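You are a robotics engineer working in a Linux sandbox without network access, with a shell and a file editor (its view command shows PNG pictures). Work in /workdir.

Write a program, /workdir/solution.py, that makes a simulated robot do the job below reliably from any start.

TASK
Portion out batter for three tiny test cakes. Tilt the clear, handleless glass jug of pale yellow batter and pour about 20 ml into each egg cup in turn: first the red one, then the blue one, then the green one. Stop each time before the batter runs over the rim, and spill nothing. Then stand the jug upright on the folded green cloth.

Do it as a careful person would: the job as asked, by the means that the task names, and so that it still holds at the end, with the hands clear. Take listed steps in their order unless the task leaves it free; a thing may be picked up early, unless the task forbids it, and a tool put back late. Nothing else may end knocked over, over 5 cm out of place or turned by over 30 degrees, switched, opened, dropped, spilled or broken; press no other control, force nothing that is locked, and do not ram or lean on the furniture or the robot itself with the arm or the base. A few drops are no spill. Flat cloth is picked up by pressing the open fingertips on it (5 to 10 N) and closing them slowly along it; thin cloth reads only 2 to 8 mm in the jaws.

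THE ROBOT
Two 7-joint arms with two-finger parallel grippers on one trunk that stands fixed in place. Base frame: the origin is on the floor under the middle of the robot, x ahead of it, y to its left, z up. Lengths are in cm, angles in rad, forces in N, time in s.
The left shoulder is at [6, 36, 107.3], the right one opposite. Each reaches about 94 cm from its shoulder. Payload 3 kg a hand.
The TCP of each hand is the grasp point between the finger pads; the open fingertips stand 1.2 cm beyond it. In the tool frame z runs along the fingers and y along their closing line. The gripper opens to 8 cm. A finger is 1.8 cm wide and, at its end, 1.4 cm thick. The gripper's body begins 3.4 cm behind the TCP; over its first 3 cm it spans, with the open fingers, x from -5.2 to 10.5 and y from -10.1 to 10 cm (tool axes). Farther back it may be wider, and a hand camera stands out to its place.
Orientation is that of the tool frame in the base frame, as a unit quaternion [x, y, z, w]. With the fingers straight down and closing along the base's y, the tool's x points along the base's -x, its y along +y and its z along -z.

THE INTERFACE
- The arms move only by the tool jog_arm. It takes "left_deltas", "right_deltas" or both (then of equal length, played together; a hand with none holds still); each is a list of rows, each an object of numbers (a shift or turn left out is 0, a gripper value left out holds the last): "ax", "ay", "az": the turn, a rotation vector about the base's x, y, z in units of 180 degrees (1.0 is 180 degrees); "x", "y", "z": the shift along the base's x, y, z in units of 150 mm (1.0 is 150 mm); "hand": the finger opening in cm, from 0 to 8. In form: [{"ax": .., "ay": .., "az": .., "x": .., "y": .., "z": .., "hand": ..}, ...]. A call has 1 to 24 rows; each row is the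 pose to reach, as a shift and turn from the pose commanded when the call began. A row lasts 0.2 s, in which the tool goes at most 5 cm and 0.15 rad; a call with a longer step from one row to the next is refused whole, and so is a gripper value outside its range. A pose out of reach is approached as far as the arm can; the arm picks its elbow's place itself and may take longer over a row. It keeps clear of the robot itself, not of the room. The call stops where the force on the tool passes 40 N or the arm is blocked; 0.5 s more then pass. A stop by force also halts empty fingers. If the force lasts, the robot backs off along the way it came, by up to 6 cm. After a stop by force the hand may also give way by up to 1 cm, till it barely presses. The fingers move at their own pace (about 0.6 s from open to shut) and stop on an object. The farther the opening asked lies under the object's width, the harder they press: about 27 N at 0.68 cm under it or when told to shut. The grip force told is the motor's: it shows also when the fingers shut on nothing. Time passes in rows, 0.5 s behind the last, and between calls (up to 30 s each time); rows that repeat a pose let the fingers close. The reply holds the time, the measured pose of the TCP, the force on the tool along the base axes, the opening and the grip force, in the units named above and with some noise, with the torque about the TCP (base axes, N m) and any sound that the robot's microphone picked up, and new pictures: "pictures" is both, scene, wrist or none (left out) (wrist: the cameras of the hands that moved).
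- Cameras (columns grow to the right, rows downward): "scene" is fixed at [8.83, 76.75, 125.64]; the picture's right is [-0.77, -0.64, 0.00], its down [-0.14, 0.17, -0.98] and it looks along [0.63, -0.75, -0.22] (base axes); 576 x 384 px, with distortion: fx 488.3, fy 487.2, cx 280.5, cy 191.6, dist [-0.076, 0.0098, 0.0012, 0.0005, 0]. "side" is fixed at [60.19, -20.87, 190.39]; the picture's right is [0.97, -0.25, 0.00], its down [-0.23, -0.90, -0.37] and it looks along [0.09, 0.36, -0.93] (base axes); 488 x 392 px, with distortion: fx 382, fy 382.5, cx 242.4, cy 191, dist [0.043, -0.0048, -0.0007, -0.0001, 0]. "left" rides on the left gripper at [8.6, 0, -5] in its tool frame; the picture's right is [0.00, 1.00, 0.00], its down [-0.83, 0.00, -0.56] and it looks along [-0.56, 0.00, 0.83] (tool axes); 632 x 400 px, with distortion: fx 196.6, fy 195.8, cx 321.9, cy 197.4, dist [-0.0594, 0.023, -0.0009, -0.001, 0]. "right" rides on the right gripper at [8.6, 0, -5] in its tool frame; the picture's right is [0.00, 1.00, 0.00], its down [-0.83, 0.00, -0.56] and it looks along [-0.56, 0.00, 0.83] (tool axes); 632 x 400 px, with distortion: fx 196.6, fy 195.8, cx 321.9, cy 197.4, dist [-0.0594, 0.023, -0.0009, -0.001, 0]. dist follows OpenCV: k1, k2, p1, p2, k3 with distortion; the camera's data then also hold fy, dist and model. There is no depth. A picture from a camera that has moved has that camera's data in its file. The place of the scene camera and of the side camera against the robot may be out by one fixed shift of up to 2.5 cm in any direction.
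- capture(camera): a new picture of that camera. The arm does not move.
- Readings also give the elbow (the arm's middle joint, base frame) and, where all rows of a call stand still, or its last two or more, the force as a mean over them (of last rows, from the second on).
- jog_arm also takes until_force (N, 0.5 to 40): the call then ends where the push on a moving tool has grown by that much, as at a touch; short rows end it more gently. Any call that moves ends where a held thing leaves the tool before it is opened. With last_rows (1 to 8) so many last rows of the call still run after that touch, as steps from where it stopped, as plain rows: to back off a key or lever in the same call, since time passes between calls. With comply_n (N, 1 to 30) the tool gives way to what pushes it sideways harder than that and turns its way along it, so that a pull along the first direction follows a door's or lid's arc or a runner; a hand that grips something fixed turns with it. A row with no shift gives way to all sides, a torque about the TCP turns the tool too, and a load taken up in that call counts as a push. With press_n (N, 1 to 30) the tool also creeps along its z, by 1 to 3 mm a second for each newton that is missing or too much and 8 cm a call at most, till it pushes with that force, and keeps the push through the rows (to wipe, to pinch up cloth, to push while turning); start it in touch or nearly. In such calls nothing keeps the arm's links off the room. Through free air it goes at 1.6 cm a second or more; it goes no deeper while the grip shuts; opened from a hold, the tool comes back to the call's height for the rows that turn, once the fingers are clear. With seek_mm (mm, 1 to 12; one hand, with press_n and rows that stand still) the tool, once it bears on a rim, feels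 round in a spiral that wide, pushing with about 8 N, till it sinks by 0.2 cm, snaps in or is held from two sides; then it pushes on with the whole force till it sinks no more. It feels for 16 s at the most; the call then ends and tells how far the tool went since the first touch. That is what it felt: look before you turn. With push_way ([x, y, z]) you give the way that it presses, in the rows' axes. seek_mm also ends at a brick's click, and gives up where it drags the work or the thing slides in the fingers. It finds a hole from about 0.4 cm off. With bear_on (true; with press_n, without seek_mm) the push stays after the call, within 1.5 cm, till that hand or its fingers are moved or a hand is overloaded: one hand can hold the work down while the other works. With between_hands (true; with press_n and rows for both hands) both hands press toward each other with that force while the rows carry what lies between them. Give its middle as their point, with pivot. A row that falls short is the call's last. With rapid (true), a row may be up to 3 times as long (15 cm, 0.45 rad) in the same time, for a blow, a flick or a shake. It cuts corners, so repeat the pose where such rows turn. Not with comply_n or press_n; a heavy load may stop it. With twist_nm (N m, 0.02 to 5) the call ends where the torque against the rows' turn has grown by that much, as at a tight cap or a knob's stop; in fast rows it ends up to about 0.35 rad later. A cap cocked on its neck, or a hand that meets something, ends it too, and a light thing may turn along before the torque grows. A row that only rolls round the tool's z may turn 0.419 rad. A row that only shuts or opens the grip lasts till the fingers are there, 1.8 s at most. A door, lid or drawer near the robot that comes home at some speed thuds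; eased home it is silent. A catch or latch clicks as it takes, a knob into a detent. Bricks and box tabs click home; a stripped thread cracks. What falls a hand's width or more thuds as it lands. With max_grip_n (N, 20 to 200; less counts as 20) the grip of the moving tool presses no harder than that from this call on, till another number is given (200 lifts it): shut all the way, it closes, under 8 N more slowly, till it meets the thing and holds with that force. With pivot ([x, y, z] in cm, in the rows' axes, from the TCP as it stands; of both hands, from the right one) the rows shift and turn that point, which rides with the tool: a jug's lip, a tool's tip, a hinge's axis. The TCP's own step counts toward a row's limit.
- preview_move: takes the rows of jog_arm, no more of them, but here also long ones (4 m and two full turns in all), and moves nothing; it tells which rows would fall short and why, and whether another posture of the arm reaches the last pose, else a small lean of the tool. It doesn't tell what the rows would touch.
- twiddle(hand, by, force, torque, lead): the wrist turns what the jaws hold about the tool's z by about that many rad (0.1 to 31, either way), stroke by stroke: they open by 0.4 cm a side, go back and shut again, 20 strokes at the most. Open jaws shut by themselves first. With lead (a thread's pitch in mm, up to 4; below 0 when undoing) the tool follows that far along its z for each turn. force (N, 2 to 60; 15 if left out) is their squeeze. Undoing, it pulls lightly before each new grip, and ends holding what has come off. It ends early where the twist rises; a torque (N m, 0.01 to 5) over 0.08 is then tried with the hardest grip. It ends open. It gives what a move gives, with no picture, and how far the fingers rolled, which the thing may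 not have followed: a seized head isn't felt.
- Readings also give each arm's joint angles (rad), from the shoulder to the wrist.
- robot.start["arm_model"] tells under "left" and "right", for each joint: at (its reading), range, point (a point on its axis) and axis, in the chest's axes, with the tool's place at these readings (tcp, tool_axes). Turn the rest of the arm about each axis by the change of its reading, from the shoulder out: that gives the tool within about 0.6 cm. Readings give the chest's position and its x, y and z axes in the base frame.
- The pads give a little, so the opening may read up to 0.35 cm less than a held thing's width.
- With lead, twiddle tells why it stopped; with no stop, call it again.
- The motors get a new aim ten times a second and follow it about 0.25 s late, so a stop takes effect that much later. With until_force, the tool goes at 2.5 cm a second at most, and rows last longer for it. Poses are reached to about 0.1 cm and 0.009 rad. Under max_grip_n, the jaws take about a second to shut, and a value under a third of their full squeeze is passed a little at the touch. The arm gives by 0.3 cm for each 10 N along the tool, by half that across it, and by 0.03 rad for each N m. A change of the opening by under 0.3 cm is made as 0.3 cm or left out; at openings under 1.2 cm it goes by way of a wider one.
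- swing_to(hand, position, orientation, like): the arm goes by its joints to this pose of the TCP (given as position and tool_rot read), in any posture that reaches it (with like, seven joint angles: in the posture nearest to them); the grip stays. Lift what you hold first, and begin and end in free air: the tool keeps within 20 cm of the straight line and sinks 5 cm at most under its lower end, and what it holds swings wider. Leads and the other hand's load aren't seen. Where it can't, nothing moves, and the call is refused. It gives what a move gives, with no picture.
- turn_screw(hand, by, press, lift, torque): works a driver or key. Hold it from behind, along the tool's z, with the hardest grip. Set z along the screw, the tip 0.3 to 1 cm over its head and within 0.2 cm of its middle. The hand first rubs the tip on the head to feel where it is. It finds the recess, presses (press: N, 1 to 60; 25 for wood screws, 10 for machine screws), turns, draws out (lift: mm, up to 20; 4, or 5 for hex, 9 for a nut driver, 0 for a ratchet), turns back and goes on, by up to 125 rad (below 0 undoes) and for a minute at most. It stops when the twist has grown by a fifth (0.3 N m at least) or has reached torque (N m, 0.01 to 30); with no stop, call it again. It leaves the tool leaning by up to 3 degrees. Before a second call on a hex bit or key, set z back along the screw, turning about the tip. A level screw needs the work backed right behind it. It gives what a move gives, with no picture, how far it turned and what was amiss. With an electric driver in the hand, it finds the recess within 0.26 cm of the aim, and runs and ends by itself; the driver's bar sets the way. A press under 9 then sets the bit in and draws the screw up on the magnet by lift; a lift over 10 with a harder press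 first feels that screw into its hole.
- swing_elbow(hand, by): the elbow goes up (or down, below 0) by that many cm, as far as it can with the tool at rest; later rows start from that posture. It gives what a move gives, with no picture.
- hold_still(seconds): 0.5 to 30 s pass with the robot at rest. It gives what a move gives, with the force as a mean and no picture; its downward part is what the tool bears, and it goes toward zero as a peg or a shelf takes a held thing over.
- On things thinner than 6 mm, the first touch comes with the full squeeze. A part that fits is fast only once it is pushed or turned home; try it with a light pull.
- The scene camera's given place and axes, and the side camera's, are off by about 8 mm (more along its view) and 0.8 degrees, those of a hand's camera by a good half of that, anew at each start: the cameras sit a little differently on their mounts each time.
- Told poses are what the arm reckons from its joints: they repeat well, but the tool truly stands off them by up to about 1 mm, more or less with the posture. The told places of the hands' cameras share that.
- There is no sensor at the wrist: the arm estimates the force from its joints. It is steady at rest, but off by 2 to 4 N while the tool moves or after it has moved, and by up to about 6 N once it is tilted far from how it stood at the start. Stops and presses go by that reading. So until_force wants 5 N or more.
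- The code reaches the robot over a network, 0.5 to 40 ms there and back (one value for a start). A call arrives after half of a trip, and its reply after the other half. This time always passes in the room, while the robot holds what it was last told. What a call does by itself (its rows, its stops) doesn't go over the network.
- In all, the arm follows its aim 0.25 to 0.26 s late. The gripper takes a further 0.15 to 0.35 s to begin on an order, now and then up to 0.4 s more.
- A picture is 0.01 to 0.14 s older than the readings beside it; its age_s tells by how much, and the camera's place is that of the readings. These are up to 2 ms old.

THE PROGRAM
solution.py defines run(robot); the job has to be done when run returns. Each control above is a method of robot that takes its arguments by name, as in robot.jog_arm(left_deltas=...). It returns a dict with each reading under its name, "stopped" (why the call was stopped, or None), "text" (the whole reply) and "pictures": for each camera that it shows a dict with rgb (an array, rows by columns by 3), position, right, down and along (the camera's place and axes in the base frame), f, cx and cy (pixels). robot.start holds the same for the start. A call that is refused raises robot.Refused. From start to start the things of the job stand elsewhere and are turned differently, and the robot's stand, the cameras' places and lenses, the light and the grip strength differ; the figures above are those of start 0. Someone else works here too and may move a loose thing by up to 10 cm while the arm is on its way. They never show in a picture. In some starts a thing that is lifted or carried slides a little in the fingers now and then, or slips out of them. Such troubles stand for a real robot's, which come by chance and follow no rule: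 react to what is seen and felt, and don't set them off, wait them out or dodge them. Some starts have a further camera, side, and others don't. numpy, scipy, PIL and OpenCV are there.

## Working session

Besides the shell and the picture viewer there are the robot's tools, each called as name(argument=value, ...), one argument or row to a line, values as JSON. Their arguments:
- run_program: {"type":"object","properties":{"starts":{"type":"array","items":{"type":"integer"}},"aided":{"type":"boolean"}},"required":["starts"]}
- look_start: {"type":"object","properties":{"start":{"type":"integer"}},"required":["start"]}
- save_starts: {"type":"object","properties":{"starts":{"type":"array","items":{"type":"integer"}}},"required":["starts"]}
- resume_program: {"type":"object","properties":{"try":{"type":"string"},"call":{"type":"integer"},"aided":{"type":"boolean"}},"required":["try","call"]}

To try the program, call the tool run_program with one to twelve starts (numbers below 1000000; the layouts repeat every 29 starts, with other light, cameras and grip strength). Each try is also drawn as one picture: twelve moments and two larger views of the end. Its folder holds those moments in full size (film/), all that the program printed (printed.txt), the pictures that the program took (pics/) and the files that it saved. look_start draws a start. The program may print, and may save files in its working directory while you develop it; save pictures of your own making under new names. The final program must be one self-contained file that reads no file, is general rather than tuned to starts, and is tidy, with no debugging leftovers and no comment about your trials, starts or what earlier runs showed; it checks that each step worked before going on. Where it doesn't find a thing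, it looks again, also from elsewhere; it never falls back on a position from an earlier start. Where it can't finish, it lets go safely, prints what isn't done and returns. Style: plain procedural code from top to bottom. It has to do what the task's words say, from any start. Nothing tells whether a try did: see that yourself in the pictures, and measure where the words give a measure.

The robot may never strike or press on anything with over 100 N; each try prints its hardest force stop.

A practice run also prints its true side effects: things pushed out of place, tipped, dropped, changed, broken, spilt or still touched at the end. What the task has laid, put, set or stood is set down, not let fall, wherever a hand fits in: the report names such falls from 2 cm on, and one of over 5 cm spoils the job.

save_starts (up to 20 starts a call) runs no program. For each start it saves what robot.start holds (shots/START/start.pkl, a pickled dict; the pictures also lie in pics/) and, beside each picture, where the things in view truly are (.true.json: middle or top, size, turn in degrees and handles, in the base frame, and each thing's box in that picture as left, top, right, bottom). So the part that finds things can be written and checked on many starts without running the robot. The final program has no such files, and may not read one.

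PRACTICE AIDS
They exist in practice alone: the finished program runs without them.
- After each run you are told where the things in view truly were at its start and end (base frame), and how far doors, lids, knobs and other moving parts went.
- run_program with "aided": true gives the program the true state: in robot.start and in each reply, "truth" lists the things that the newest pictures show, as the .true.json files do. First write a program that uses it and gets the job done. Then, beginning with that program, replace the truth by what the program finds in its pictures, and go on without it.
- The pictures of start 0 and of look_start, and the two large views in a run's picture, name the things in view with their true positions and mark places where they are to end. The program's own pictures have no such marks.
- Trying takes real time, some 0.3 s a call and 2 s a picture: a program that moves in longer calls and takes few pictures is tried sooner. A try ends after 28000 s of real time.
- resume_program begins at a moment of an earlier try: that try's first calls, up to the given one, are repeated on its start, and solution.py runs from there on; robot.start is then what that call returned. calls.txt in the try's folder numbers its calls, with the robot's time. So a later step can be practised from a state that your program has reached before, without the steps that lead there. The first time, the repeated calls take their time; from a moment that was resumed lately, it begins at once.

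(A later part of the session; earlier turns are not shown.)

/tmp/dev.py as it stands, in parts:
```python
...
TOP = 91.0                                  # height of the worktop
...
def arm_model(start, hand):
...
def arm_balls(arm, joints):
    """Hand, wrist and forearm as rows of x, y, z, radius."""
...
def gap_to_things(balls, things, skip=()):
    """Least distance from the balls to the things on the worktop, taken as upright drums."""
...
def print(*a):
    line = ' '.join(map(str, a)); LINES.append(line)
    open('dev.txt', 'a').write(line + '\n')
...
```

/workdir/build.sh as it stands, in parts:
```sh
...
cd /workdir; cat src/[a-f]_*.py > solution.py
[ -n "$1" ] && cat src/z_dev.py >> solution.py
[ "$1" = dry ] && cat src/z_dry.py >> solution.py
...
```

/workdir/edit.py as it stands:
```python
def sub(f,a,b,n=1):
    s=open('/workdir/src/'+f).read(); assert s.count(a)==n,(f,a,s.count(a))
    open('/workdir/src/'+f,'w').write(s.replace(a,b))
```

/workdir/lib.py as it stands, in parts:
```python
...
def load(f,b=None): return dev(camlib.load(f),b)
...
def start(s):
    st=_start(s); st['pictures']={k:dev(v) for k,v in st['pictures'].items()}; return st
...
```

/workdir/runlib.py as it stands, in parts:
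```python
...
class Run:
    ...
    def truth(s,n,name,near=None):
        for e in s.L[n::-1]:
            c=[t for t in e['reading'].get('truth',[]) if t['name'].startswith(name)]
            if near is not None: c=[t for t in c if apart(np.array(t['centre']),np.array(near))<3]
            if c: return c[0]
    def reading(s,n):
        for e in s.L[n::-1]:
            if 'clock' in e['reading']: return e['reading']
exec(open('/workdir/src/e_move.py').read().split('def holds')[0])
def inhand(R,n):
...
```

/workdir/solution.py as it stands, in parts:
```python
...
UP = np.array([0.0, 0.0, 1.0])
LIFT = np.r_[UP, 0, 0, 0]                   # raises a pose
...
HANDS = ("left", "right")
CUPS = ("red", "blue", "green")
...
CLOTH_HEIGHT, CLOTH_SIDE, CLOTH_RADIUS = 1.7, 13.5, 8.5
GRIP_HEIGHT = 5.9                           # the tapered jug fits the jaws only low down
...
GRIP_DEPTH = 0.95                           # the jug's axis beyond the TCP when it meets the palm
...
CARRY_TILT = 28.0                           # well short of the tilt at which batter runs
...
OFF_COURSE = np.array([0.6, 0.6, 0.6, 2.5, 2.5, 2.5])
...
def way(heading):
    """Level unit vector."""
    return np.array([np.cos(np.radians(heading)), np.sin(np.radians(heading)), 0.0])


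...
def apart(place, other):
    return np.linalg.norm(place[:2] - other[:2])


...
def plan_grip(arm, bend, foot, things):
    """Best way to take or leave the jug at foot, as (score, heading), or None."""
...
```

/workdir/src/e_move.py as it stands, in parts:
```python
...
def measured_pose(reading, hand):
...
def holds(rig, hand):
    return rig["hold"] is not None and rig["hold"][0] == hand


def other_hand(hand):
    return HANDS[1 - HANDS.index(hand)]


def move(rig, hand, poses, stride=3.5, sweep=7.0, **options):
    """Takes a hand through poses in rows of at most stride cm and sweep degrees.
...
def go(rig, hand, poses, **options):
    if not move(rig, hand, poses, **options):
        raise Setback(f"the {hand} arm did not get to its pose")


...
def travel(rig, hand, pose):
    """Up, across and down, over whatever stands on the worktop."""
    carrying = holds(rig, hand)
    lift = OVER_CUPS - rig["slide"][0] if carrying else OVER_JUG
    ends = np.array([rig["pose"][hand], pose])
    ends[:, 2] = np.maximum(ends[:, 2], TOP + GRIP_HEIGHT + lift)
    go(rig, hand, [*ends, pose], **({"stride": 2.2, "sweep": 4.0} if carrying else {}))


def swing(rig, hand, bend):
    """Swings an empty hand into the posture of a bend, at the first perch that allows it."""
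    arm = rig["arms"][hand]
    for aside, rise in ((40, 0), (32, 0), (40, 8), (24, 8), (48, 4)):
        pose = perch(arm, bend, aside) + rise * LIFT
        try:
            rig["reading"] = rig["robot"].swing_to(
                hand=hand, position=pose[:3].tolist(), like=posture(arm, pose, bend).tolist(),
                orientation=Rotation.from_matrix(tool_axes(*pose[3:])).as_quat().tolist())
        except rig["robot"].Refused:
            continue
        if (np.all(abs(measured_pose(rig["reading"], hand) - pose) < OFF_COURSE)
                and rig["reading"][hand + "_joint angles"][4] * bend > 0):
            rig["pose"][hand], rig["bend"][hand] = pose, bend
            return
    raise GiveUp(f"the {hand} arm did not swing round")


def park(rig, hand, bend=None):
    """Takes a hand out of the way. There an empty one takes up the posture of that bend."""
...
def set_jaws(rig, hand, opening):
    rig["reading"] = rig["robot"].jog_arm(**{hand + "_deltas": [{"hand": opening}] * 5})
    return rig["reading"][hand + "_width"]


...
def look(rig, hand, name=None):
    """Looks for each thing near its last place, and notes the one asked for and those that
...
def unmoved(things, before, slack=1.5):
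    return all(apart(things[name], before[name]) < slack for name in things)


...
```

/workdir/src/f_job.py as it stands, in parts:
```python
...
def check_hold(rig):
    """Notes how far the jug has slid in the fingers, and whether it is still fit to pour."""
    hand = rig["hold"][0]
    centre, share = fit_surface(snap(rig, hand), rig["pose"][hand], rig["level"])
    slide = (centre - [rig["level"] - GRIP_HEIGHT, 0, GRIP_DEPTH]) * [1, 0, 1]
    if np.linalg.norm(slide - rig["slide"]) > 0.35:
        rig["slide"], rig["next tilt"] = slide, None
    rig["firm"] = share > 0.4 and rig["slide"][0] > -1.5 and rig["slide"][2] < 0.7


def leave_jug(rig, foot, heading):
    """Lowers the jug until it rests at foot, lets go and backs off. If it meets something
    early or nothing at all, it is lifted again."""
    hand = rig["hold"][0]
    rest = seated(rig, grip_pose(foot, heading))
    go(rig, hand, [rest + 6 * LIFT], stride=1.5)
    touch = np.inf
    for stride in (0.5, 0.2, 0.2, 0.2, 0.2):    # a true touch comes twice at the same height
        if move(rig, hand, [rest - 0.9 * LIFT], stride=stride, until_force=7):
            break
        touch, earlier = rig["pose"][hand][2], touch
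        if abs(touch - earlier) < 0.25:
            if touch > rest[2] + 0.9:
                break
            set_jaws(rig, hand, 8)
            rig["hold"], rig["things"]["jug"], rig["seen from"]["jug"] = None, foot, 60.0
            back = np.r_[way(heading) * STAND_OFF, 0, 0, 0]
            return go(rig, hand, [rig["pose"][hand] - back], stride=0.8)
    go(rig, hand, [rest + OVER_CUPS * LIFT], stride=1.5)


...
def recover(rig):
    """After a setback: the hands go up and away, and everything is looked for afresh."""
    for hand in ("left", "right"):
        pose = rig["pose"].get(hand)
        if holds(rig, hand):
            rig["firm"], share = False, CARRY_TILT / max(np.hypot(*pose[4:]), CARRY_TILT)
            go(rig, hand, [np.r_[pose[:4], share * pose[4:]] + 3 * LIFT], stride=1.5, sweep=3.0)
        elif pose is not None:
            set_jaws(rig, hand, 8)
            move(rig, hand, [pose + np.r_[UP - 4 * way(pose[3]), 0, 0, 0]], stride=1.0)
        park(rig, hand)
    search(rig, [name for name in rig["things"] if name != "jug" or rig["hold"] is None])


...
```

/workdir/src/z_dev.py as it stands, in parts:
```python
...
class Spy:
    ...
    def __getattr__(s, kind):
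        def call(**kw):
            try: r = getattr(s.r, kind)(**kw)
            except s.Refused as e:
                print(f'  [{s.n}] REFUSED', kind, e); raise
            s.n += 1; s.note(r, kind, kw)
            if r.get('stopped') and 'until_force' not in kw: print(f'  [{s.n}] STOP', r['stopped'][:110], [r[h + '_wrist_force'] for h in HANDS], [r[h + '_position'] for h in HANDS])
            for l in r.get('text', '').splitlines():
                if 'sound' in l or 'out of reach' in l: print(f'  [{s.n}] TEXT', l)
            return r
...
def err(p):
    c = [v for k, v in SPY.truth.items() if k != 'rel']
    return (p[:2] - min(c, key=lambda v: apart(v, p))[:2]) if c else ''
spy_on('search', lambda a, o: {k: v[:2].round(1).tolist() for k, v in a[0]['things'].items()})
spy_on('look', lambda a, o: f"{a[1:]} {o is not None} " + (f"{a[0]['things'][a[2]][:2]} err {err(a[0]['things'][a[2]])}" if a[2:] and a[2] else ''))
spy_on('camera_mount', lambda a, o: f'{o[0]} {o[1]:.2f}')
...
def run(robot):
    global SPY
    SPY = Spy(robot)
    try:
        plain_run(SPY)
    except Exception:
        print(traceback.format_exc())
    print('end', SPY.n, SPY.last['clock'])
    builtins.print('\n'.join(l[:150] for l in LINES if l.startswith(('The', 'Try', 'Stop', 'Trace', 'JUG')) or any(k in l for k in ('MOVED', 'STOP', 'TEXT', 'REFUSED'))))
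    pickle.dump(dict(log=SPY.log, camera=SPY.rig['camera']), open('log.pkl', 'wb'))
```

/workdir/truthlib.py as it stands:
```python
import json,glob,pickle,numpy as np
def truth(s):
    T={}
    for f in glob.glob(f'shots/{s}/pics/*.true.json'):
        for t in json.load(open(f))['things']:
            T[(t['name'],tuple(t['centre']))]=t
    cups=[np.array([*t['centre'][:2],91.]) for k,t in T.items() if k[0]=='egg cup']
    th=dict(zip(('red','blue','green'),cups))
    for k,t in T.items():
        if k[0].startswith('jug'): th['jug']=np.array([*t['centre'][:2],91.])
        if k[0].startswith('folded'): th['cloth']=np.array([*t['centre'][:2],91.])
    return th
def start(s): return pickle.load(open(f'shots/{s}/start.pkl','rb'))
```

```bash
cd /workdir && ls runs | tr '\n' ' '; cat > t29.py <<'EOF'
import pickle,glob,numpy as np
for f in sorted(glob.glob('runs/*/log.pkl')):
    D=pickle.load(open(f,'rb')); L=D['log'] if isinstance(D,dict) else D
    last={}; held=False; out=[]
    for e in L:
        r=e['reading']
        if e.get('hold'): held=True
        for t in r.get('truth',[]):
            n=t['name'][:3]; c=np.array(t['centre'])
            if n not in('jug','egg','fol') or n=='jug' and held: continue
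            if n=='egg':
                old=[k for k in last if k.startswith('egg')]; near=sorted(old,key=lambda k:np.linalg.norm(last[k]-c))
                n=near[0] if near and (len(old)==3 or np.linalg.norm(last[near[0]]-c)<4) else f'egg{len(old)}'
            if n in last and np.linalg.norm((c-last[n])[:2])>1.5: out.append((e['n'],n,last[n].tolist(),c.tolist()))
            last[n]=c
    if out: print(f,out[:4])
EOF
python3 t29.py; grep -v cup_volume runs/017_start5/dev.txt | grep -n "in hand\|T\[" | head -30
```

```text
003_start0 004_start0 005_start0 006_start0 007_start0 008_start0 008_start1 008_start3 008_start4 009_start1 010_start1 011_start6 012_start6 013_start6 014_start6 015_start0 015_start1 015_start10 015_start11 015_start15 015_start2 015_start24 015_start25 015_start3 015_start5 015_start7 015_start9 016_start0 016_start11 016_start15 016_start24 016_start3 016_start5 017_start0 017_start10 017_start22 017_start5 runs/016_start5/log.pkl [(105, 'egg1', [83.2, -14.0, 93.1], [86.0, -15.1, 93.1]), (107, 'egg1', [86.5, -15.3, 93.1], [89.6, -16.5, 93.1])]
1:  T[0] jug [69.3  2.  97. ] 23.0 0 t 0.0
2:  T[0] egg0 [65.4 -9.9 93.1] 1.0 0 t 0.0
3:  T[0] egg1 [ 83.2 -14.   93.1] -121.0 0 t 0.0
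4:  T[0] egg2 [ 70.  -21.4  93.1] 158.0 0 t 0.0
5:  T[0] fol [74.2 24.6 91.8] 38.0 0 t 0.0
10:  T[11] jug [69.2  2.3 97. ] 22.0 0 t 15.1
12:  T[14] in hand [ 0.09 -0.02  0.88 -0.23] w 7.8 yaw 23
19:  T[22] in hand [ 0.08  0.03  1.15 -1.16] w 7.67 yaw 34
23:  T[147] in hand [ 0.06  0.03  1.46 -3.11] w 7.55 yaw 32
45:  T[326] in hand [0.01 0.02 1.51 3.75] w 7.55 yaw 30
48:  T[330] in hand [-0.04 -0.03  1.46  1.82] w 7.55 yaw 30
49:  T[332] in hand [-0.1  -0.23  1.59 -0.17] w 8.0 yaw 31
50:  T[333] jug [74.  25.4 98.6] 6.0 0 t 245.5
```

```bash
cd /workdir && cat > t30.py <<'EOF'
import re,glob,numpy as np,sys
rows=[]
for f in sorted(glob.glob(f'runs/{sys.argv[1]}_*/dev.txt')):
    for m in re.finditer(r'\[(\d+)\] t=\S+ fit_surface \[.*?\] ([\d.]+) level \S+ slide \[(.*?)\] true \[(.*?)\]',open(f).read()):
        s=np.array(m[3].split(),float); t=np.array(m[4].split(),float); rows.append((float(m[2]),*(s-t)[[0,2]],f.split('/')[1],m[1],s,t))
a=np.array([r[:3] for r in rows])
for lo,hi in ((0,.4),(.4,.5),(.5,.6),(.6,.7),(.7,.8),(.8,1.01)):
    k=(a[:,0]>=lo)&(a[:,0]<hi)
    if k.any(): print(lo,hi,k.sum(),a[k,1:].mean(0).round(2),a[k,1:].std(0).round(2),abs(a[k,1:]).max(0).round(2))
for r in rows:
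    if np.hypot(r[1],r[2])>0.4: print(r[3],r[4],r[0],r[5],r[6])
EOF
python3 t30.py '01[567]'
```

```text
0.4 0.5 5 [ 0.01 -0.17] [0.18 0.28] [0.35 0.62]
0.5 0.6 8 [-0.12 -0.06] [0.11 0.05] [0.27 0.16]
0.6 0.7 17 [-0.12 -0.08] [0.08 0.1 ] [0.29 0.24]
0.7 0.8 26 [-0.09 -0.04] [0.1  0.09] [0.32 0.2 ]
0.8 1.01 37 [-0.05 -0.01] [0.09 0.08] [0.32 0.23]
017_start22 119 0.48 [ 0.34  0.17 -0.63] [-0.01  0.06 -0.01]
```

```bash
cd /workdir && python3 - <<'EOF'
from edit import sub
sub('e_move.py','''    """Up, across and down, over whatever stands on the worktop."""''','''    """Up, across over whatever stands on the worktop, and gently down."""''')
sub('e_move.py','''    go(rig, hand, [*ends, pose], **({"stride": 2.2, "sweep": 4.0} if carrying else {}))
''','''    go(rig, hand, ends, **({"stride": 2.2, "sweep": 4.0} if carrying else {}))
    go(rig, hand, [pose], stride=1.0, until_force=15)
''')
sub('e_move.py','''        if (np.all(abs(measured_pose(rig["reading"], hand) - pose) < OFF_COURSE)
                and rig["reading"][hand + "_joint angles"][4] * bend > 0):
''','''        rig["pose"][hand] = measured_pose(rig["reading"], hand)
        if (np.all(abs(rig["pose"][hand] - pose) < OFF_COURSE)
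                and rig["reading"][hand + "_joint angles"][4] * bend > 0):
''')
sub('f_job.py','''    slide = (centre - [rig["level"] - GRIP_HEIGHT, 0, GRIP_DEPTH]) * [1, 0, 1]
''','''    slide = centre - [rig["level"] - GRIP_HEIGHT, 0, GRIP_DEPTH]
    slide = np.array([min(slide[0], 0), 0, max(slide[2], 0)])   # only down, and off the palm
''')
sub('f_job.py','''    """Lowers the jug until it rests at foot, lets go and backs off. If it meets something
    early or nothing at all, it is lifted again."""
    hand = rig["hold"][0]
''','''    """Lowers the jug until it rests at foot, lets go and backs off. If it meets something
    early or nothing at all, or if something has been moved meanwhile, it is lifted again."""
    hand, before = rig["hold"][0], dict(rig["things"])
''')
sub('f_job.py','''            if touch > rest[2] + 0.9:
                break
''','''            look(rig, other_hand(hand))
            if touch > rest[2] + 0.9 or not unmoved(rig["things"], before, 2.5):
                break
''')
sub('f_job.py','''    """After a setback: the hands go up and away, and everything is looked for afresh."""
    for hand in ("left", "right"):
        pose = rig["pose"].get(hand)
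        if holds(rig, hand):
            rig["firm"], share = False, CARRY_TILT / max(np.hypot(*pose[4:]), CARRY_TILT)
            go(rig, hand, [np.r_[pose[:4], share * pose[4:]] + 3 * LIFT], stride=1.5, sweep=3.0)
        elif pose is not None:
            set_jaws(rig, hand, 8)
            move(rig, hand, [pose + np.r_[UP - 4 * way(pose[3]), 0, 0, 0]], stride=1.0)
        park(rig, hand)
''','''    """After a setback: the jug is tipped back, the hands go up and away, and everything is
    looked for afresh."""
    if rig["hold"]:
        pose, rig["firm"] = rig["pose"][rig["hold"][0]], False
        lean = pose[4:] * CARRY_TILT / max(np.hypot(*pose[4:]), CARRY_TILT)
        go(rig, rig["hold"][0], [np.r_[pose[:4], lean] + 3 * LIFT], stride=1.5, sweep=3.0)
    for hand in HANDS:
        if hand in rig["bend"] and not holds(rig, hand):
            set_jaws(rig, hand, 8)
            pose = rig["pose"][hand]
            move(rig, hand, [pose + np.r_[UP - 4 * way(pose[3]), 0, 0, 0]], stride=1.0)
        park(rig, hand)
''')
EOF
cat > src/z_wrong.py <<'EOF'
# wrong beliefs: things are believed to be 5-10 cm from where they are, just before the arm goes there
RNG = None; WRONGED = set()
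def wrong(rig, name):
    global RNG
    if RNG is None: RNG = np.random.default_rng(int(abs(rig['robot'].start['right_position'][0]) * 100) + SEED)
    if name in WRONGED: return
    WRONGED.add(name); th = rig['things']; rad = {'jug': 4.05, 'cloth': 8, **dict.fromkeys(CUPS, 2.3)}
    while True:
        p = th[name] + way(RNG.uniform(0, 360)) * RNG.uniform(3, 10)
        if all(apart(p, q) > rad[name] + rad[n] + 1.5 for n, q in th.items() if n != name and not (n == 'jug' and rig['hold'])) and p[0] > 54: break
    print('Wrong', name, (p - th[name])[:2]); th[name] = p
_take, _fill, _hover = take_jug, fill_cup, hover
def take_jug(rig, *a): wrong(rig, 'jug'); return _take(rig, *a)
def fill_cup(rig, name):
    if rig['hold']: wrong(rig, name)
    return _fill(rig, name)
_stand = stand_on_cloth
def stand_on_cloth(rig):
    if rig['hold'] and plan_grip(rig['arms'][rig['hold'][0]], rig['hold'][1], rig['things']['cloth'] + UP * CLOTH_HEIGHT, rig['things']): wrong(rig, 'cloth')
    return _stand(rig)
EOF
sed -i "s/l.startswith(('The', 'Try',/l.startswith(('Wrong', 'The j', 'The h', 'Try',/" src/z_dev.py
python3 - <<'EOF'
from edit import sub
sub('z_dev.py','''if a[2:] and a[2] else ''))''','''if a[2:] and a[2] else '') + f" cloth err {err(a[0]['things']['cloth'])}")''')
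sub('z_dev.py',"if r.get('stopped') and 'until_force' not in kw:","if r.get('stopped') and kw.get('until_force') != 7:")
EOF
./build.sh dry; echo "SEED=0" >> solution.py; cat src/z_wrong.py >> solution.py
```

```text
1136 solution.py
```

run_program(
  starts=[8,12,13,14,16,17,18,19],
  aided=true,
)

```text
start 8: the program ran to its end; ended at 167 s after 78 calls; force stops 0; side effects: none; picture: runs/018_start8/film.png
truly, at the start (base frame, cm): jug of waffle batter middle [61.5, 3.2, 97.0], turned 58.0 degrees; egg cup middle [57.8, -14.4, 93.1], turned 46.0 degrees; egg cup middle [71.8, -27.1, 93.1], turned -163.0 degrees; egg cup middle [60.5, -30.7, 93.1], turned 156.0 degrees; folded cleaning cloth middle [64.2, 34.8, 91.8], turned 96.0 degrees; hob power key middle [59.4, -58.0, 91.6], slid to -0.0 (shut 0.0, open 0.2); hob minus key middle [59.4, -62.0, 91.6], slid to -0.0 (shut 0.0, open 0.2); hob plus key middle [59.4, -66.0, 91.6], slid to -0.0 (shut 0.0, open 0.2)
truly, at the end (base frame, cm): jug of waffle batter middle [63.6, 35.0, 98.6], turned 54.0 degrees; egg cup middle [57.8, -14.4, 93.1], turned 46.0 degrees; egg cup middle [71.8, -27.1, 93.1], turned -163.0 degrees; egg cup middle [60.5, -30.7, 93.1], turned 156.0 degrees; folded cleaning cloth middle [64.2, 34.8, 91.8], turned 96.0 degrees; air fryer timer dial middle [78.3, 54.5, 112.9], turned to 0.0 degrees (shut 0.0, open 270.0); air fryer temperature dial middle [78.3, 63.5, 112.9], turned to 0.0 degrees (shut 0.0, open 270.0); hob power key middle [59.4, -58.0, 91.6], slid to -0.0 (shut 0.0, open 0.2); air fryer basket middle [84.7, 59.0, 99.3], slid to 0.0 (shut 0.0, open 17.0); paprika jar middle [90.0, 37.5, 96.5], turned -70.0 degrees
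truly, parts that move: hob power key slides from 0 (shut) to 2 (open) mm: -0 at the start, -0 to -0 on the way, -0 at the end; hob minus key slides from 0 (shut) to 2 (open) mm: -0 at the start, -0 to -0 on the way, -0 at the end; hob plus key slides from 0 (shut) to 2 (open) mm: -0 at the start, -0 to -0 on the way, -0 at the end; air fryer timer dial turns from 0 (shut) to 270 (open) degrees: 0 at the start, 0 to 0 on the way, 0 at the end; air fryer temperature dial turns from 0 (shut) to 270 (open) degrees: 0 at the start, 0 to 0 on the way, 0 at the end; air fryer basket slides from 0 (shut) to 170 (open) mm: 0 at the start, 0 to 0 on the way, 0 at the end; hob one zone key slides from 0 (shut) to 2 (open) mm: -0 at the start, -0 to -0 on the way, -0 at the end; top tableware drawer slides from 0 (shut) to 450 (open) mm: 0 at the start, 0 to 0 on the way, 0 at the end
Wrong jug [-5.31 -6.3 ]
Wrong red [4.27 7.27]
Wrong blue [ 3.74 -4.98]
Wrong green [-5.19 -0.88]
Wrong cloth [-1.69  5.38]
The jug stands on the cloth.

start 12: the program ran to its end; ended at 166 s after 79 calls; force stops 0; side effects: none; picture: runs/018_start12/film.png
truly, at the start (base frame, cm): jug of waffle batter middle [76.5, 5.9, 97.0], turned -74.0 degrees; egg cup middle [63.7, 8.3, 93.1], turned 85.0 degrees; egg cup middle [80.2, -19.6, 93.1], turned -175.0 degrees; egg cup middle [65.5, -22.7, 93.1], turned -117.0 degrees; folded cleaning cloth middle [66.0, 26.1, 91.8], turned -116.0 degrees; pepper jar middle [95.5, 36.5, 96.5], turned -70.0 degrees; kitchen roll middle [103.0, 20.0, 102.5], turned -90.0 degrees; marjoram jar middle [96.5, 42.0, 96.5], turned -70.0 degrees; air fryer timer dial middle [83.3, 64.5, 112.9], turned to 0.0 degrees (shut 0.0, open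 270.0); paprika jar middle [95.0, 47.5, 96.5], turned -70.0 degrees; hob power key middle [64.4, -48.0, 91.6], slid to -0.0 (shut 0.0, open 0.2)
truly, at the end (base frame, cm): jug of waffle batter middle [65.6, 26.2, 98.6], turned -38.0 degrees; egg cup middle [63.7, 8.3, 93.1], turned 85.0 degrees; egg cup middle [80.2, -19.6, 93.1], turned -175.0 degrees; egg cup middle [74.2, -26.7, 93.1], turned -123.0 degrees; folded cleaning cloth middle [66.0, 26.1, 91.8], turned -116.0 degrees; hob power key middle [64.4, -48.0, 91.6], slid to -0.0 (shut 0.0, open 0.2); hob minus key middle [64.4, -52.0, 91.6], slid to -0.0 (shut 0.0, open 0.2); hob plus key middle [64.4, -56.0, 91.6], slid to -0.0 (shut 0.0, open 0.2); hob one zone key middle [64.4, -62.0, 91.6], slid to -0.0 (shut 0.0, open 0.2); air fryer timer dial middle [83.3, 64.5, 112.9], turned to 0.0 degrees (shut 0.0, open 270.0)
truly, parts that move: air fryer timer dial turns from 0 (shut) to 270 (open) degrees: 0 at the start, 0 to 0 on the way, 0 at the end; hob power key slides from 0 (shut) to 2 (open) mm: -0 at the start, -0 to -0 on the way, -0 at the end; hob minus key slides from 0 (shut) to 2 (open) mm: -0 at the start, -0 to -0 on the way, -0 at the end; hob plus key slides from 0 (shut) to 2 (open) mm: -0 at the start, -0 to -0 on the way, -0 at the end; hob one zone key slides from 0 (shut) to 2 (open) mm: -0 at the start, -0 to -0 on the way, -0 at the end; hob two zone key slides from 0 (shut) to 2 (open) mm: -0 at the start, -0 to -0 on the way, -0 at the end; hob three zone key slides from 0 (shut) to 2 (open) mm: -0 at the start, -0 to -0 on the way, -0 at the end; top tableware drawer slides from 0 (shut) to 450 (open) mm: 0 at the start, 0 to 0 on the way, 0 at the end
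9.6  93.1] hands before/after [[71, 49], [71, 49]]
  T[70] egg1 [ 80.2 -19.6  93.1] -175.0 0 t 149.8 MOVED from [ 74.2 -26.7  93.1] hands before/after [[75, 53], [75, 54]]
  T[70] egg1 [ 74.2 -26.7  93.1] -123.0 0 t 149.8 MOVED from [ 80.2 -19.6  93.1] hands before/after [[71, 49], [71, 49]]
  T[71] egg1 [ 80.2 -19.6  93.1] -175.0 0 t 151.1 MOVED from [ 74.2 -26.7  93.1] hands before/after [[75, 54], [75, 53]]
  T[71] egg1 [ 74.2 -26.7  93.1] -123.0 0 t 151.1 MOVED from [ 80.2 -19.6  93.1] hands before/after [[71, 49], [71, 48]]
  T[72] egg1 [ 80.2 -19.6  93.1] -175.0 0 t 154.6 MOVED from [ 74.2 -26.7  93.1] hands before/after [[75, 53], [75, 52]]
  T[72] egg1 [ 74.2 -26.7  93.1] -123.0 0 t 154.6 MOVED from [ 80.2 -19.6  93.1] hands before/after [[71, 48], [71, 47]]
  T[73] egg1 [ 80.2 -19.6  93.1] -175.0 0 t 155.9 MOVED from [ 74.2 -26.7  93.1] hands before/after [[75, 52], [75, 52]]
  T[73] egg1 [ 74.2 -26.7  93.1] -123.0 0 t 155.9 MOVED from [ 80.2 -19.6  93.1] hands before/after [[71, 47], [71, 47]]
  T[74] egg1 [ 80.2 -19.6  93.1] -175.0 0 t 155.9 MOVED from [ 74.2 -26.7  93.1] hands before/after [[75, 52], [75, 52]]
  T[74] egg1 [ 74.2 -26.7  93.1] -123.0 0 t 155.9 MOVED from [ 80.2 -19.6  93.1] hands before/after [[71, 47], [71, 47]]
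  T[75] egg1 [ 80.2 -19.6  93.1] -175.0 0 t 157.7 MOVED from [ 74.2 -26.7  93.1] hands before/after [[75, 52], [75, 52]]
  T[75] egg1 [ 74.2 -26.7  93.1] -123.0 0 t 157.7 MOVED from [ 80.2 -19.6  93.1] hands before/after [[71, 47], [71, 47]]
  T[76] egg1 [ 80.2 -19.6  93.1] -175.0 0 t 159.8 MOVED from [ 74.2 -26.7  93.1] hands before/after [[75, 52], [75, 47]]
  T[76] egg1 [ 74.2 -26.7  93.1] -123.0 0 t 159.8 MOVED from [ 80.2 -19.6  93.1] hands before/after [[71, 47], [71, 41]]
  T[77] egg1 [ 80.2 -19.6  93.1] -175.0 0 t 161.5 MOVED from [ 74.2 -26.7  93.1] hands before/after [[75, 47], [75, 48]]
  T[77] egg1 [ 74.2 -26.7  93.1] -123.0 0 t 161.5 MOVED from [ 80.2 -19.6  93.1] hands before/after [[71, 41], [71, 43]]
  T[78] egg1 [ 80.2 -19.6  93.1] -175.0 0 t 161.5 MOVED from [ 74.2 -26.7  93.1] hands before/after [[75, 47], [75, 48]]
  T[78] egg1 [ 74.2 -26.7  93.1] -123.0 0 t 161.5 MOVED from [ 80.2 -19.6  93.1] hands before/after [[71, 41], [71, 43]]
The jug stands on the cloth.
  T[79] egg1 [ 80.2 -19.6  93.1] -175.0 0 t 165.6 MOVED from [ 74.2 -26.7  93.1] hands before/after [[75, 48], [75, 37]]
  T[79] egg1 [ 74.2 -26.7  93.1] -123.0 0 t 165.6 MOVED from [ 80.2 -19.6  93.1] hands before/after [[71, 43], [71, 43]]

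start 13: the program ran to its end; ended at 229 s after 111 calls; force stops 0; side effects: none; picture: runs/018_start13/film.png
truly, at the start (base frame, cm): jug of waffle batter middle [75.5, 9.8, 97.0], turned 90.0 degrees; egg cup middle [70.8, -12.1, 93.1], turned -178.0 degrees; egg cup middle [83.4, -23.0, 93.1], turned -28.0 degrees; egg cup middle [70.3, -25.9, 93.1], turned -134.0 degrees; folded cleaning cloth middle [79.0, 25.4, 91.8], turned 20.0 degrees; hob power key middle [69.4, -53.0, 91.6], slid to -0.0 (shut 0.0, open 0.2); hob minus key middle [69.4, -57.0, 91.6], slid to -0.0 (shut 0.0, open 0.2); pepper jar middle [100.5, 31.5, 96.5], turned -70.0 degrees; air fryer timer dial middle [88.3, 59.5, 112.9], turned to 0.0 degrees (shut 0.0, open 270.0)
truly, at the end (base frame, cm): jug of waffle batter middle [78.5, 24.8, 98.6], turned 85.0 degrees; egg cup middle [70.8, -12.1, 93.1], turned -178.0 degrees; egg cup middle [83.4, -23.0, 93.1], turned -28.0 degrees; egg cup middle [70.3, -25.9, 93.1], turned -134.0 degrees; folded cleaning cloth middle [79.0, 25.4, 91.8], turned 20.0 degrees; air fryer timer dial middle [88.3, 59.5, 112.9], turned to 0.0 degrees (shut 0.0, open 270.0)
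truly, parts that move: hob power key slides from 0 (shut) to 2 (open) mm: -0 at the start, -0 to -0 on the way, -0 at the end; hob minus key slides from 0 (shut) to 2 (open) mm: -0 at the start, -0 to -0 on the way, -0 at the end; air fryer timer dial turns from 0 (shut) to 270 (open) degrees: 0 at the start, 0 to 0 on the way, 0 at the end; hob plus key slides from 0 (shut) to 2 (open) mm: -0 at the start, -0 to -0 on the way, -0 at the end; hob one zone key slides from 0 (shut) to 2 (open) mm: -0 at the start, -0 to -0 on the way, -0 at the end; top tableware drawer slides from 0 (shut) to 450 (open) mm: 0 at the start, 0 to 0 on the way, 0 at the end; hob two zone key slides from 0 (shut) to 2 (open) mm: -0 at the start, -0 to -0 on the way, -0 at the end; top hob drawer slides from 0 (shut) to 450 (open) mm: 0 at the start, 0 to 0 on the way, 0 at the end
Wrong jug [-1.65 -4.14]
Wrong red [6.47 0.7 ]
Wrong blue [3.68 8.93]
Wrong green [ 3.96 -0.  ]
Wrong cloth [ 3.08 -2.48]
The jug stands on the cloth.

start 14: the program ran to its end; ended at 217 s after 105 calls; force stops 0; side effects: none; picture: runs/018_start14/film.png
truly, at the start (base frame, cm): jug of waffle batter middle [75.0, 4.8, 97.0], turned 155.0 degrees; egg cup middle [62.2, 8.2, 93.1], turned -17.0 degrees; egg cup middle [81.9, -18.5, 93.1], turned -152.0 degrees; egg cup middle [65.1, -27.9, 93.1], turned -169.0 degrees; folded cleaning cloth middle [80.0, 38.9, 91.8], turned 84.0 degrees
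truly, at the end (base frame, cm): jug of waffle batter middle [80.0, 38.6, 98.6], turned 146.0 degrees; egg cup middle [62.2, 8.2, 93.1], turned -17.0 degrees; egg cup middle [81.9, -18.5, 93.1], turned -152.0 degrees; egg cup middle [65.1, -27.9, 93.1], turned -169.0 degrees; folded cleaning cloth middle [80.0, 38.9, 91.8], turned 84.0 degrees; hob power key middle [64.4, -48.0, 91.6], slid to -0.0 (shut 0.0, open 0.2); hob minus key middle [64.4, -52.0, 91.6], slid to -0.0 (shut 0.0, open 0.2); hob plus key middle [64.4, -56.0, 91.6], slid to -0.0 (shut 0.0, open 0.2); air fryer timer dial middle [83.3, 64.5, 112.9], turned to 0.0 degrees (shut 0.0, open 270.0)
truly, parts that move: air fryer timer dial turns from 0 (shut) to 270 (open) degrees: 0 at the start, 0 to 0 on the way, 0 at the end; hob power key slides from 0 (shut) to 2 (open) mm: -0 at the start, -0 to -0 on the way, -0 at the end; hob minus key slides from 0 (shut) to 2 (open) mm: -0 at the start, -0 to -0 on the way, -0 at the end; hob plus key slides from 0 (shut) to 2 (open) mm: -0 at the start, -0 to -0 on the way, -0 at the end; hob one zone key slides from 0 (shut) to 2 (open) mm: -0 at the start, -0 to -0 on the way, -0 at the end; hob two zone key slides from 0 (shut) to 2 (open) mm: -0 at the start, -0 to -0 on the way, -0 at the end; hob three zone key slides from 0 (shut) to 2 (open) mm: -0 at the start, -0 to -0 on the way, -0 at the end; top tableware drawer slides from 0 (shut) to 450 (open) mm: 0 at the start, 0 to 0 on the way, 0 at the end
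Wrong jug [5.29 0.99]
Wrong red [ 2.62 -8.83]
Wrong blue [-1.18 -2.76]
Wrong green [ 0.51 -4.19]
Wrong cloth [-0.1   9.31]
The jug stands on the cloth.

start 16: the program ran to its end; ended at 217 s after 105 calls; force stops 0; side effects: none; picture: runs/018_start16/film.png
truly, at the start (base frame, cm): jug of waffle batter middle [73.2, 6.4, 97.0], turned 19.0 degrees; egg cup middle [62.8, -4.1, 93.1], turned -155.0 degrees; egg cup middle [75.5, -21.4, 93.1], turned 79.0 degrees; egg cup middle [65.4, -24.4, 93.1], turned -82.0 degrees; folded cleaning cloth middle [74.8, 47.4, 91.8], turned -154.0 degrees; hob power key middle [64.4, -48.0, 91.6], slid to -0.0 (shut 0.0, open 0.2); hob minus key middle [64.4, -52.0, 91.6], slid to -0.0 (shut 0.0, open 0.2); hob plus key middle [64.4, -56.0, 91.6], slid to -0.0 (shut 0.0, open 0.2)
truly, at the end (base frame, cm): jug of waffle batter middle [74.9, 47.4, 98.6], turned 53.0 degrees; egg cup middle [62.8, -4.1, 93.1], turned -155.0 degrees; egg cup middle [75.5, -21.4, 93.1], turned 79.0 degrees; egg cup middle [65.4, -24.4, 93.1], turned -82.0 degrees; folded cleaning cloth middle [74.8, 47.4, 91.8], turned -154.0 degrees; hob power key middle [64.4, -48.0, 91.6], slid to -0.0 (shut 0.0, open 0.2); hob minus key middle [64.4, -52.0, 91.6], slid to -0.0 (shut 0.0, open 0.2); hob plus key middle [64.4, -56.0, 91.6], slid to -0.0 (shut 0.0, open 0.2); air fryer timer dial middle [83.3, 64.5, 112.9], turned to 0.0 degrees (shut 0.0, open 270.0)
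truly, parts that move: hob power key slides from 0 (shut) to 2 (open) mm: -0 at the start, -0 to -0 on the way, -0 at the end; hob minus key slides from 0 (shut) to 2 (open) mm: -0 at the start, -0 to -0 on the way, -0 at the end; hob plus key slides from 0 (shut) to 2 (open) mm: -0 at the start, -0 to -0 on the way, -0 at the end; air fryer timer dial turns from 0 (shut) to 270 (open) degrees: 0 at the start, 0 to 0 on the way, 0 at the end; hob one zone key slides from 0 (shut) to 2 (open) mm: -0 at the start, -0 to -0 on the way, -0 at the end; hob two zone key slides from 0 (shut) to 2 (open) mm: -0 at the start, -0 to -0 on the way, -0 at the end; hob three zone key slides from 0 (shut) to 2 (open) mm: -0 at the start, -0 to -0 on the way, -0 at the end; top tableware drawer slides from 0 (shut) to 450 (open) mm: 0 at the start, 0 to 0 on the way, 0 at the end
Wrong jug [-4.23  3.79]
Wrong red [ 5.66 -0.17]
Wrong blue [ 0.31 -7.63]
Wrong green [ 5.23 -3.05]
Wrong cloth [-2.45  2.05]
The jug stands on the cloth.

start 17: the program ran to its end; ended at 201 s after 104 calls; force stops 0; side effects: none; picture: runs/018_start17/film.png
truly, at the start (base frame, cm): jug of waffle batter middle [71.0, 0.6, 97.0], turned -17.0 degrees; egg cup middle [62.1, -11.7, 93.1], turned -131.0 degrees; egg cup middle [78.4, -24.6, 93.1], turned 142.0 degrees; egg cup middle [62.5, -28.2, 93.1], turned -170.0 degrees; folded cleaning cloth middle [65.5, 26.1, 91.8], turned 68.0 degrees; hob power key middle [64.4, -53.0, 91.6], slid to -0.0 (shut 0.0, open 0.2); hob minus key middle [64.4, -57.0, 91.6], slid to -0.0 (shut 0.0, open 0.2); hob plus key middle [64.4, -61.0, 91.6], slid to -0.0 (shut 0.0, open 0.2); pepper jar middle [95.5, 31.5, 96.5], turned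 -70.0 degrees; air fryer timer dial middle [83.3, 59.5, 112.9], turned to 0.0 degrees (shut 0.0, open 270.0); hob one zone key middle [64.4, -67.0, 91.6], slid to -0.0 (shut 0.0, open 0.2); kitchen roll middle [103.0, 15.0, 102.5], turned -90.0 degrees; marjoram jar middle [96.5, 37.0, 96.5], turned -70.0 degrees
truly, at the end (base frame, cm): jug of waffle batter middle [65.1, 26.1, 98.6], turned -38.0 degrees; egg cup middle [62.1, -11.7, 93.1], turned -131.0 degrees; egg cup middle [86.5, -23.9, 93.1], turned 140.0 degrees; egg cup middle [62.5, -28.2, 93.1], turned -170.0 degrees; folded cleaning cloth middle [65.5, 26.1, 91.8], turned 68.0 degrees; hob power key middle [64.4, -53.0, 91.6], slid to -0.0 (shut 0.0, open 0.2); hob minus key middle [64.4, -57.0, 91.6], slid to -0.0 (shut 0.0, open 0.2); air fryer timer dial middle [83.3, 59.5, 112.9], turned to 0.0 degrees (shut 0.0, open 270.0); hob plus key middle [64.4, -61.0, 91.6], slid to -0.0 (shut 0.0, open 0.2); air fryer temperature dial middle [83.3, 68.5, 112.9], turned to 0.0 degrees (shut 0.0, open 270.0)
truly, parts that move: hob power key slides from 0 (shut) to 2 (open) mm: -0 at the start, -0 to -0 on the way, -0 at the end; hob minus key slides from 0 (shut) to 2 (open) mm: -0 at the start, -0 to -0 on the way, -0 at the end; hob plus key slides from 0 (shut) to 2 (open) mm: -0 at the start, -0 to -0 on the way, -0 at the end; air fryer timer dial turns from 0 (shut) to 270 (open) degrees: 0 at the start, 0 to 0 on the way, 0 at the end; hob one zone key slides from 0 (shut) to 2 (open) mm: -0 at the start, -0 to -0 on the way, -0 at the end; air fryer temperature dial turns from 0 (shut) to 270 (open) degrees: 0 at the start, 0 to 0 on the way, 0 at the end; hob two zone key slides from 0 (shut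) to 2 (open) mm: -0 at the start, -0 to -0 on the way, -0 at the end; top tableware drawer slides from 0 (shut) to 450 (open) mm: 0 at the start, 0 to 0 on the way, 0 at the end
Wrong jug [-3.77 -7.87]
Wrong red [-4.9   5.24]
Wrong blue [ 2.33 -2.48]
  T[55] egg1 [ 84.3 -24.1  93.1] 142.0 0 t 100.4 MOVED from [ 78.4 -24.6  93.1] hands before/after [[19, 16], [10, 16]]
  T[57] egg1 [ 86.5 -23.9  93.1] 140.0 0 t 100.4 MOVED from [ 84.3 -24.1  93.1] hands before/after [[20, 18], [12, 18]]
Wrong green [-6.06  3.99]
Wrong cloth [-4.3  -4.28]
The jug stands on the cloth.

start 18: the program ran to its end; ended at 213 s after 105 calls; force stops 0; side effects: none; picture: runs/018_start18/film.png
truly, at the start (base frame, cm): jug of waffle batter middle [70.2, 13.7, 97.0], turned 120.0 degrees; egg cup middle [64.0, -0.7, 93.1], turned 149.0 degrees; egg cup middle [81.9, -17.5, 93.1], turned -166.0 degrees; egg cup middle [65.0, -24.0, 93.1], turned -74.0 degrees; folded cleaning cloth middle [85.7, 9.6, 91.8], turned 177.0 degrees; hob power key middle [64.4, -48.0, 91.6], slid to -0.0 (shut 0.0, open 0.2); hob minus key middle [64.4, -52.0, 91.6], slid to -0.0 (shut 0.0, open 0.2); hob plus key middle [64.4, -56.0, 91.6], slid to -0.0 (shut 0.0, open 0.2); hob one zone key middle [64.4, -62.0, 91.6], slid to -0.0 (shut 0.0, open 0.2); air fryer timer dial middle [83.3, 64.5, 112.9], turned to 0.0 degrees (shut 0.0, open 270.0); pepper jar middle [95.5, 36.5, 96.5], turned -70.0 degrees; hob two zone key middle [64.4, -66.0, 91.6], slid to -0.0 (shut 0.0, open 0.2)
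truly, at the end (base frame, cm): jug of waffle batter middle [85.3, 8.8, 98.6], turned 103.0 degrees; egg cup middle [64.0, -0.7, 93.1], turned 149.0 degrees; egg cup middle [81.9, -17.5, 93.1], turned -166.0 degrees; egg cup middle [65.0, -24.0, 93.1], turned -74.0 degrees; folded cleaning cloth middle [85.7, 9.6, 91.8], turned 177.0 degrees; hob power key middle [64.4, -48.0, 91.6], slid to -0.0 (shut 0.0, open 0.2); hob minus key middle [64.4, -52.0, 91.6], slid to -0.0 (shut 0.0, open 0.2); hob plus key middle [64.4, -56.0, 91.6], slid to -0.0 (shut 0.0, open 0.2); air fryer timer dial middle [83.3, 64.5, 112.9], turned to 0.0 degrees (shut 0.0, open 270.0)
truly, parts that move: hob power key slides from 0 (shut) to 2 (open) mm: -0 at the start, -0 to -0 on the way, -0 at the end; hob minus key slides from 0 (shut) to 2 (open) mm: -0 at the start, -0 to -0 on the way, -0 at the end; hob plus key slides from 0 (shut) to 2 (open) mm: -0 at the start, -0 to -0 on the way, -0 at the end; hob one zone key slides from 0 (shut) to 2 (open) mm: -0 at the start, -0 to -0 on the way, -0 at the end; air fryer timer dial turns from 0 (shut) to 270 (open) degrees: 0 at the start, 0 to 0 on the way, 0 at the end; hob two zone key slides from 0 (shut) to 2 (open) mm: -0 at the start, -0 to -0 on the way, -0 at the end; hob three zone key slides from 0 (shut) to 2 (open) mm: -0 at the start, -0 to -0 on the way, -0 at the end; top tableware drawer slides from 0 (shut) to 450 (open) mm: 0 at the start, 0 to 0 on the way, 0 at the end
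Wrong jug [-1.1  9.4]
Wrong red [-6.36  5.31]
Wrong blue [-2.81 -3.97]
Wrong green [5.73 2.36]
Wrong cloth [2.61 7.41]
The jug stands on the cloth.

start 19: the program ran to its end; ended at 225 s after 105 calls; force stops 0; side effects: none; picture: runs/018_start19/film.png
truly, at the start (base frame, cm): jug of waffle batter middle [74.6, 6.3, 97.0], turned -67.0 degrees; egg cup middle [68.4, -10.6, 93.1], turned 137.0 degrees; egg cup middle [82.1, -22.3, 93.1], turned -164.0 degrees; egg cup middle [66.1, -28.1, 93.1], turned -106.0 degrees; folded cleaning cloth middle [81.8, 29.7, 91.8], turned 172.0 degrees; air fryer timer dial middle [83.3, 54.5, 112.9], turned to 0.0 degrees (shut 0.0, open 270.0)
truly, at the end (base frame, cm): jug of waffle batter middle [81.2, 29.0, 98.6], turned -43.0 degrees; egg cup middle [68.4, -10.6, 93.1], turned 137.0 degrees; egg cup middle [82.1, -22.3, 93.1], turned -164.0 degrees; egg cup middle [66.1, -28.1, 93.1], turned -106.0 degrees; folded cleaning cloth middle [81.8, 29.7, 91.8], turned 172.0 degrees; air fryer timer dial middle [83.3, 54.5, 112.9], turned to 0.0 degrees (shut 0.0, open 270.0); air fryer temperature dial middle [83.3, 63.5, 112.9], turned to 0.0 degrees (shut 0.0, open 270.0)
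truly, parts that move: air fryer timer dial turns from 0 (shut) to 270 (open) degrees: 0 at the start, 0 to 0 on the way, 0 at the end; air fryer temperature dial turns from 0 (shut) to 270 (open) degrees: 0 at the start, 0 to 0 on the way, 0 at the end; hob power key slides from 0 (shut) to 2 (open) mm: -0 at the start, -0 to -0 on the way, -0 at the end; hob minus key slides from 0 (shut) to 2 (open) mm: -0 at the start, -0 to -0 on the way, -0 at the end; hob plus key slides from 0 (shut) to 2 (open) mm: -0 at the start, -0 to -0 on the way, -0 at the end; hob one zone key slides from 0 (shut) to 2 (open) mm: -0 at the start, -0 to -0 on the way, -0 at the end; top tableware drawer slides from 0 (shut) to 450 (open) mm: 0 at the start, 0 to 0 on the way, 0 at the end; middle tableware drawer slides from 0 (shut) to 450 (open) mm: 0 at the start, 0 to 0 on the way, 0 at the end
Wrong jug [-1.21 -4.19]
Wrong red [-1.94  2.73]
Wrong blue [ 6.27 -4.18]
Wrong green [-7.91  1.83]
Wrong cloth [6.79 1.88]
The jug stands on the cloth.
```

```bash
cd /workdir && cat > t31.py <<'EOF'
from runlib import *
from truthlib import start as raw
for run,s in (('018_start12',12),('018_start17',17)):
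    R=Run(run); st=start(s); arms={h:arm_model(st,h) for h in HANDS}; th=truth(s); prev=None
    name='green' if s==12 else 'blue'; c0=th[name]
    for e in R.L:
        r=R.reading(e['n']); cups=[np.array(t['centre']) for t in e['reading'].get('truth',[]) if t['name'].startswith('egg')]
        cups=[c for c in cups if all(apart(c,th[n])>1 for n in CUPS if n!=name)]
        if not cups: continue
        c=cups[0]
        gaps=[gap_to_things(arm_balls(arms[h],np.array(r[h+'_joint angles'])),{name:np.r_[c[:2],TOP]}) for h in HANDS]
        line=f"{run} {e['n']} {e['kind']} t{r['clock']} cup {c[:2]} gaps {np.array(gaps)} tcp {[round(np.linalg.norm(np.array(r[h+'_position'])-c),1) for h in HANDS]} F {r['left_wrist_force']} believed {e['things'][name][:2] if e['things'] else ''}"
        if prev is not None and (apart(c,prev[0])>0.15): print(prev[1]); print(line,'\n')
        prev=c,line
EOF
python3 t31.py; grep -h "look" runs/018_*/dev.txt | grep "None\|,) " | cut -c1-120 | tail -32; grep -h "look ('[a-z]*',)" runs/018_*/dev.txt | wc -l
```

```text
018_start12 50 jog_arm t106.9 cup [ 65.5 -22.7] gaps [14.93 14.97] tcp [np.float64(19.8), np.float64(19.2)] F [-1.1, 1.7, 0.2] believed [ 61.39 -27.43]
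018_start12 51 jog_arm t112.2 cup [ 74.2 -26.7] gaps [12.77 15.79] tcp [np.float64(19.9), np.float64(22.4)] F [-0.5, 3.0, -0.3] believed [ 61.39 -27.43] 

018_start17 54 jog_arm t95.1 cup [ 78.4 -24.6] gaps [15.4  11.46] tcp [np.float64(19.4), np.float64(16.1)] F [-4.1, -1.9, 1.1] believed [ 81.04 -27.13]
018_start17 55 jog_arm t100.4 cup [ 84.3 -24.1] gaps [ 6.77 13.58] tcp [np.float64(11.7), np.float64(17.7)] F [-1.0, -2.7, 2.4] believed [ 81.04 -27.13] 

018_start17 56 capture t100.4 cup [ 84.3 -24.1] gaps [ 6.77 13.58] tcp [np.float64(11.7), np.float64(17.7)] F [-1.0, -2.7, 2.4] believed [ 81.04 -27.13]
018_start17 57 capture t100.4 cup [ 86.5 -23.9] gaps [ 7.1  14.16] tcp [np.float64(12.9), np.float64(18.7)] F [-1.0, -2.7, 2.4] believed [ 84.4  -24.16] 

[74] t=155.9 look ('left',) True  cloth err [-0.2 -0. ]
[72] t=163.8 look ('left', None) True  cloth err [ 0.33 -0.12]
[76] t=170.1 look ('left',) True  cloth err [ 0.33 -0.12]
[105] t=217.6 look ('right',) True  cloth err [-0.51 -0.62]
[66] t=143.3 look ('left', None) True  cloth err [0.18 0.3 ]
[70] t=149.4 look ('left',) True  cloth err [0.14 0.33]
[99] t=205.2 look ('right',) True  cloth err [ 0.   -0.15]
[66] t=146.1 look ('left', None) True  cloth err [-0.    0.36]
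[70] t=152.2 look ('left',) True  cloth err [-0.    0.37]
[99] t=206.9 look ('right',) True  cloth err [ 0.05 -0.1 ]
[21] t=29.6 look ('right', None) True  cloth err [0.12 0.45]
[24] t=33.5 look ('right', None) True  cloth err [0.12 0.45]
[28] t=39.4 look ('right',) True  cloth err [0.12 0.45]
[99] t=191.8 look ('left',) True  cloth err [-0.68  0.15]
[69] t=155.0 look ('left', None) True  cloth err [2.41 7.31]
[73] t=161.1 look ('left',) True  cloth err [2.41 7.31]
[99] t=203.9 look ('right',) True  cloth err [-0.45 -0.85]
[66] t=153.1 look ('left', None) True  cloth err [-0.16 -0.6 ]
[70] t=159.3 look ('left',) True  cloth err [-0.16 -0.6 ]
[99] t=214.1 look ('right',) True  cloth err [-0.26 -0.64]
[66] t=145.9 look ('left', None) True  cloth err [-0.24  0.15]
[73] t=156.3 look ('left',) True  cloth err [-0.63  0.43]
14
```

save_starts(
  starts=[300,301,302,303,304,305,306,307,308,309,310,311,312,313,314,315,316,317,318,319],
)

```text
shots/300: start.pkl, pics/000_scene.true.json, pics/000_right.true.json, pics/000_left.true.json, pics/000_side.true.json
shots/301: start.pkl, pics/000_scene.true.json, pics/000_right.true.json, pics/000_left.true.json, pics/000_side.true.json
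shots/302: start.pkl, pics/000_scene.true.json, pics/000_right.true.json, pics/000_left.true.json, pics/000_side.true.json
shots/303: start.pkl, pics/000_scene.true.json, pics/000_right.true.json, pics/000_left.true.json, pics/000_side.true.json
shots/304: start.pkl, pics/000_scene.true.json, pics/000_right.true.json, pics/000_left.true.json, pics/000_side.true.json
shots/305: start.pkl, pics/000_scene.true.json, pics/000_right.true.json, pics/000_left.true.json, pics/000_side.true.json
shots/306: start.pkl, pics/000_scene.true.json, pics/000_right.true.json, pics/000_left.true.json, pics/000_side.true.json
shots/307: start.pkl, pics/000_scene.true.json, pics/000_right.true.json, pics/000_left.true.json, pics/000_side.true.json
shots/308: start.pkl, pics/000_scene.true.json, pics/000_right.true.json, pics/000_left.true.json, pics/000_side.true.json
shots/309: start.pkl, pics/000_scene.true.json, pics/000_right.true.json, pics/000_left.true.json, pics/000_side.true.json
shots/310: start.pkl, pics/000_scene.true.json, pics/000_right.true.json, pics/000_left.true.json, pics/000_side.true.json
shots/311: start.pkl, pics/000_scene.true.json, pics/000_right.true.json, pics/000_left.true.json, pics/000_side.true.json
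shots/312: start.pkl, pics/000_scene.true.json, pics/000_right.true.json, pics/000_left.true.json, pics/000_side.true.json
shots/313: start.pkl, pics/000_scene.true.json, pics/000_right.true.json, pics/000_left.true.json, pics/000_side.true.json
shots/314: start.pkl, pics/000_scene.true.json, pics/000_right.true.json, pics/000_left.true.json, pics/000_side.true.json
shots/315: start.pkl, pics/000_scene.true.json, pics/000_right.true.json, pics/000_left.true.json, pics/000_side.true.json
shots/316: start.pkl, pics/000_scene.true.json, pics/000_right.true.json, pics/000_left.true.json, pics/000_side.true.json
shots/317: start.pkl, pics/000_scene.true.json, pics/000_right.true.json, pics/000_left.true.json, pics/000_side.true.json
shots/318: start.pkl, pics/000_scene.true.json, pics/000_right.true.json, pics/000_left.true.json, pics/000_side.true.json
shots/319: start.pkl, pics/000_scene.true.json, pics/000_right.true.json, pics/000_left.true.json, pics/000_side.true.json
```

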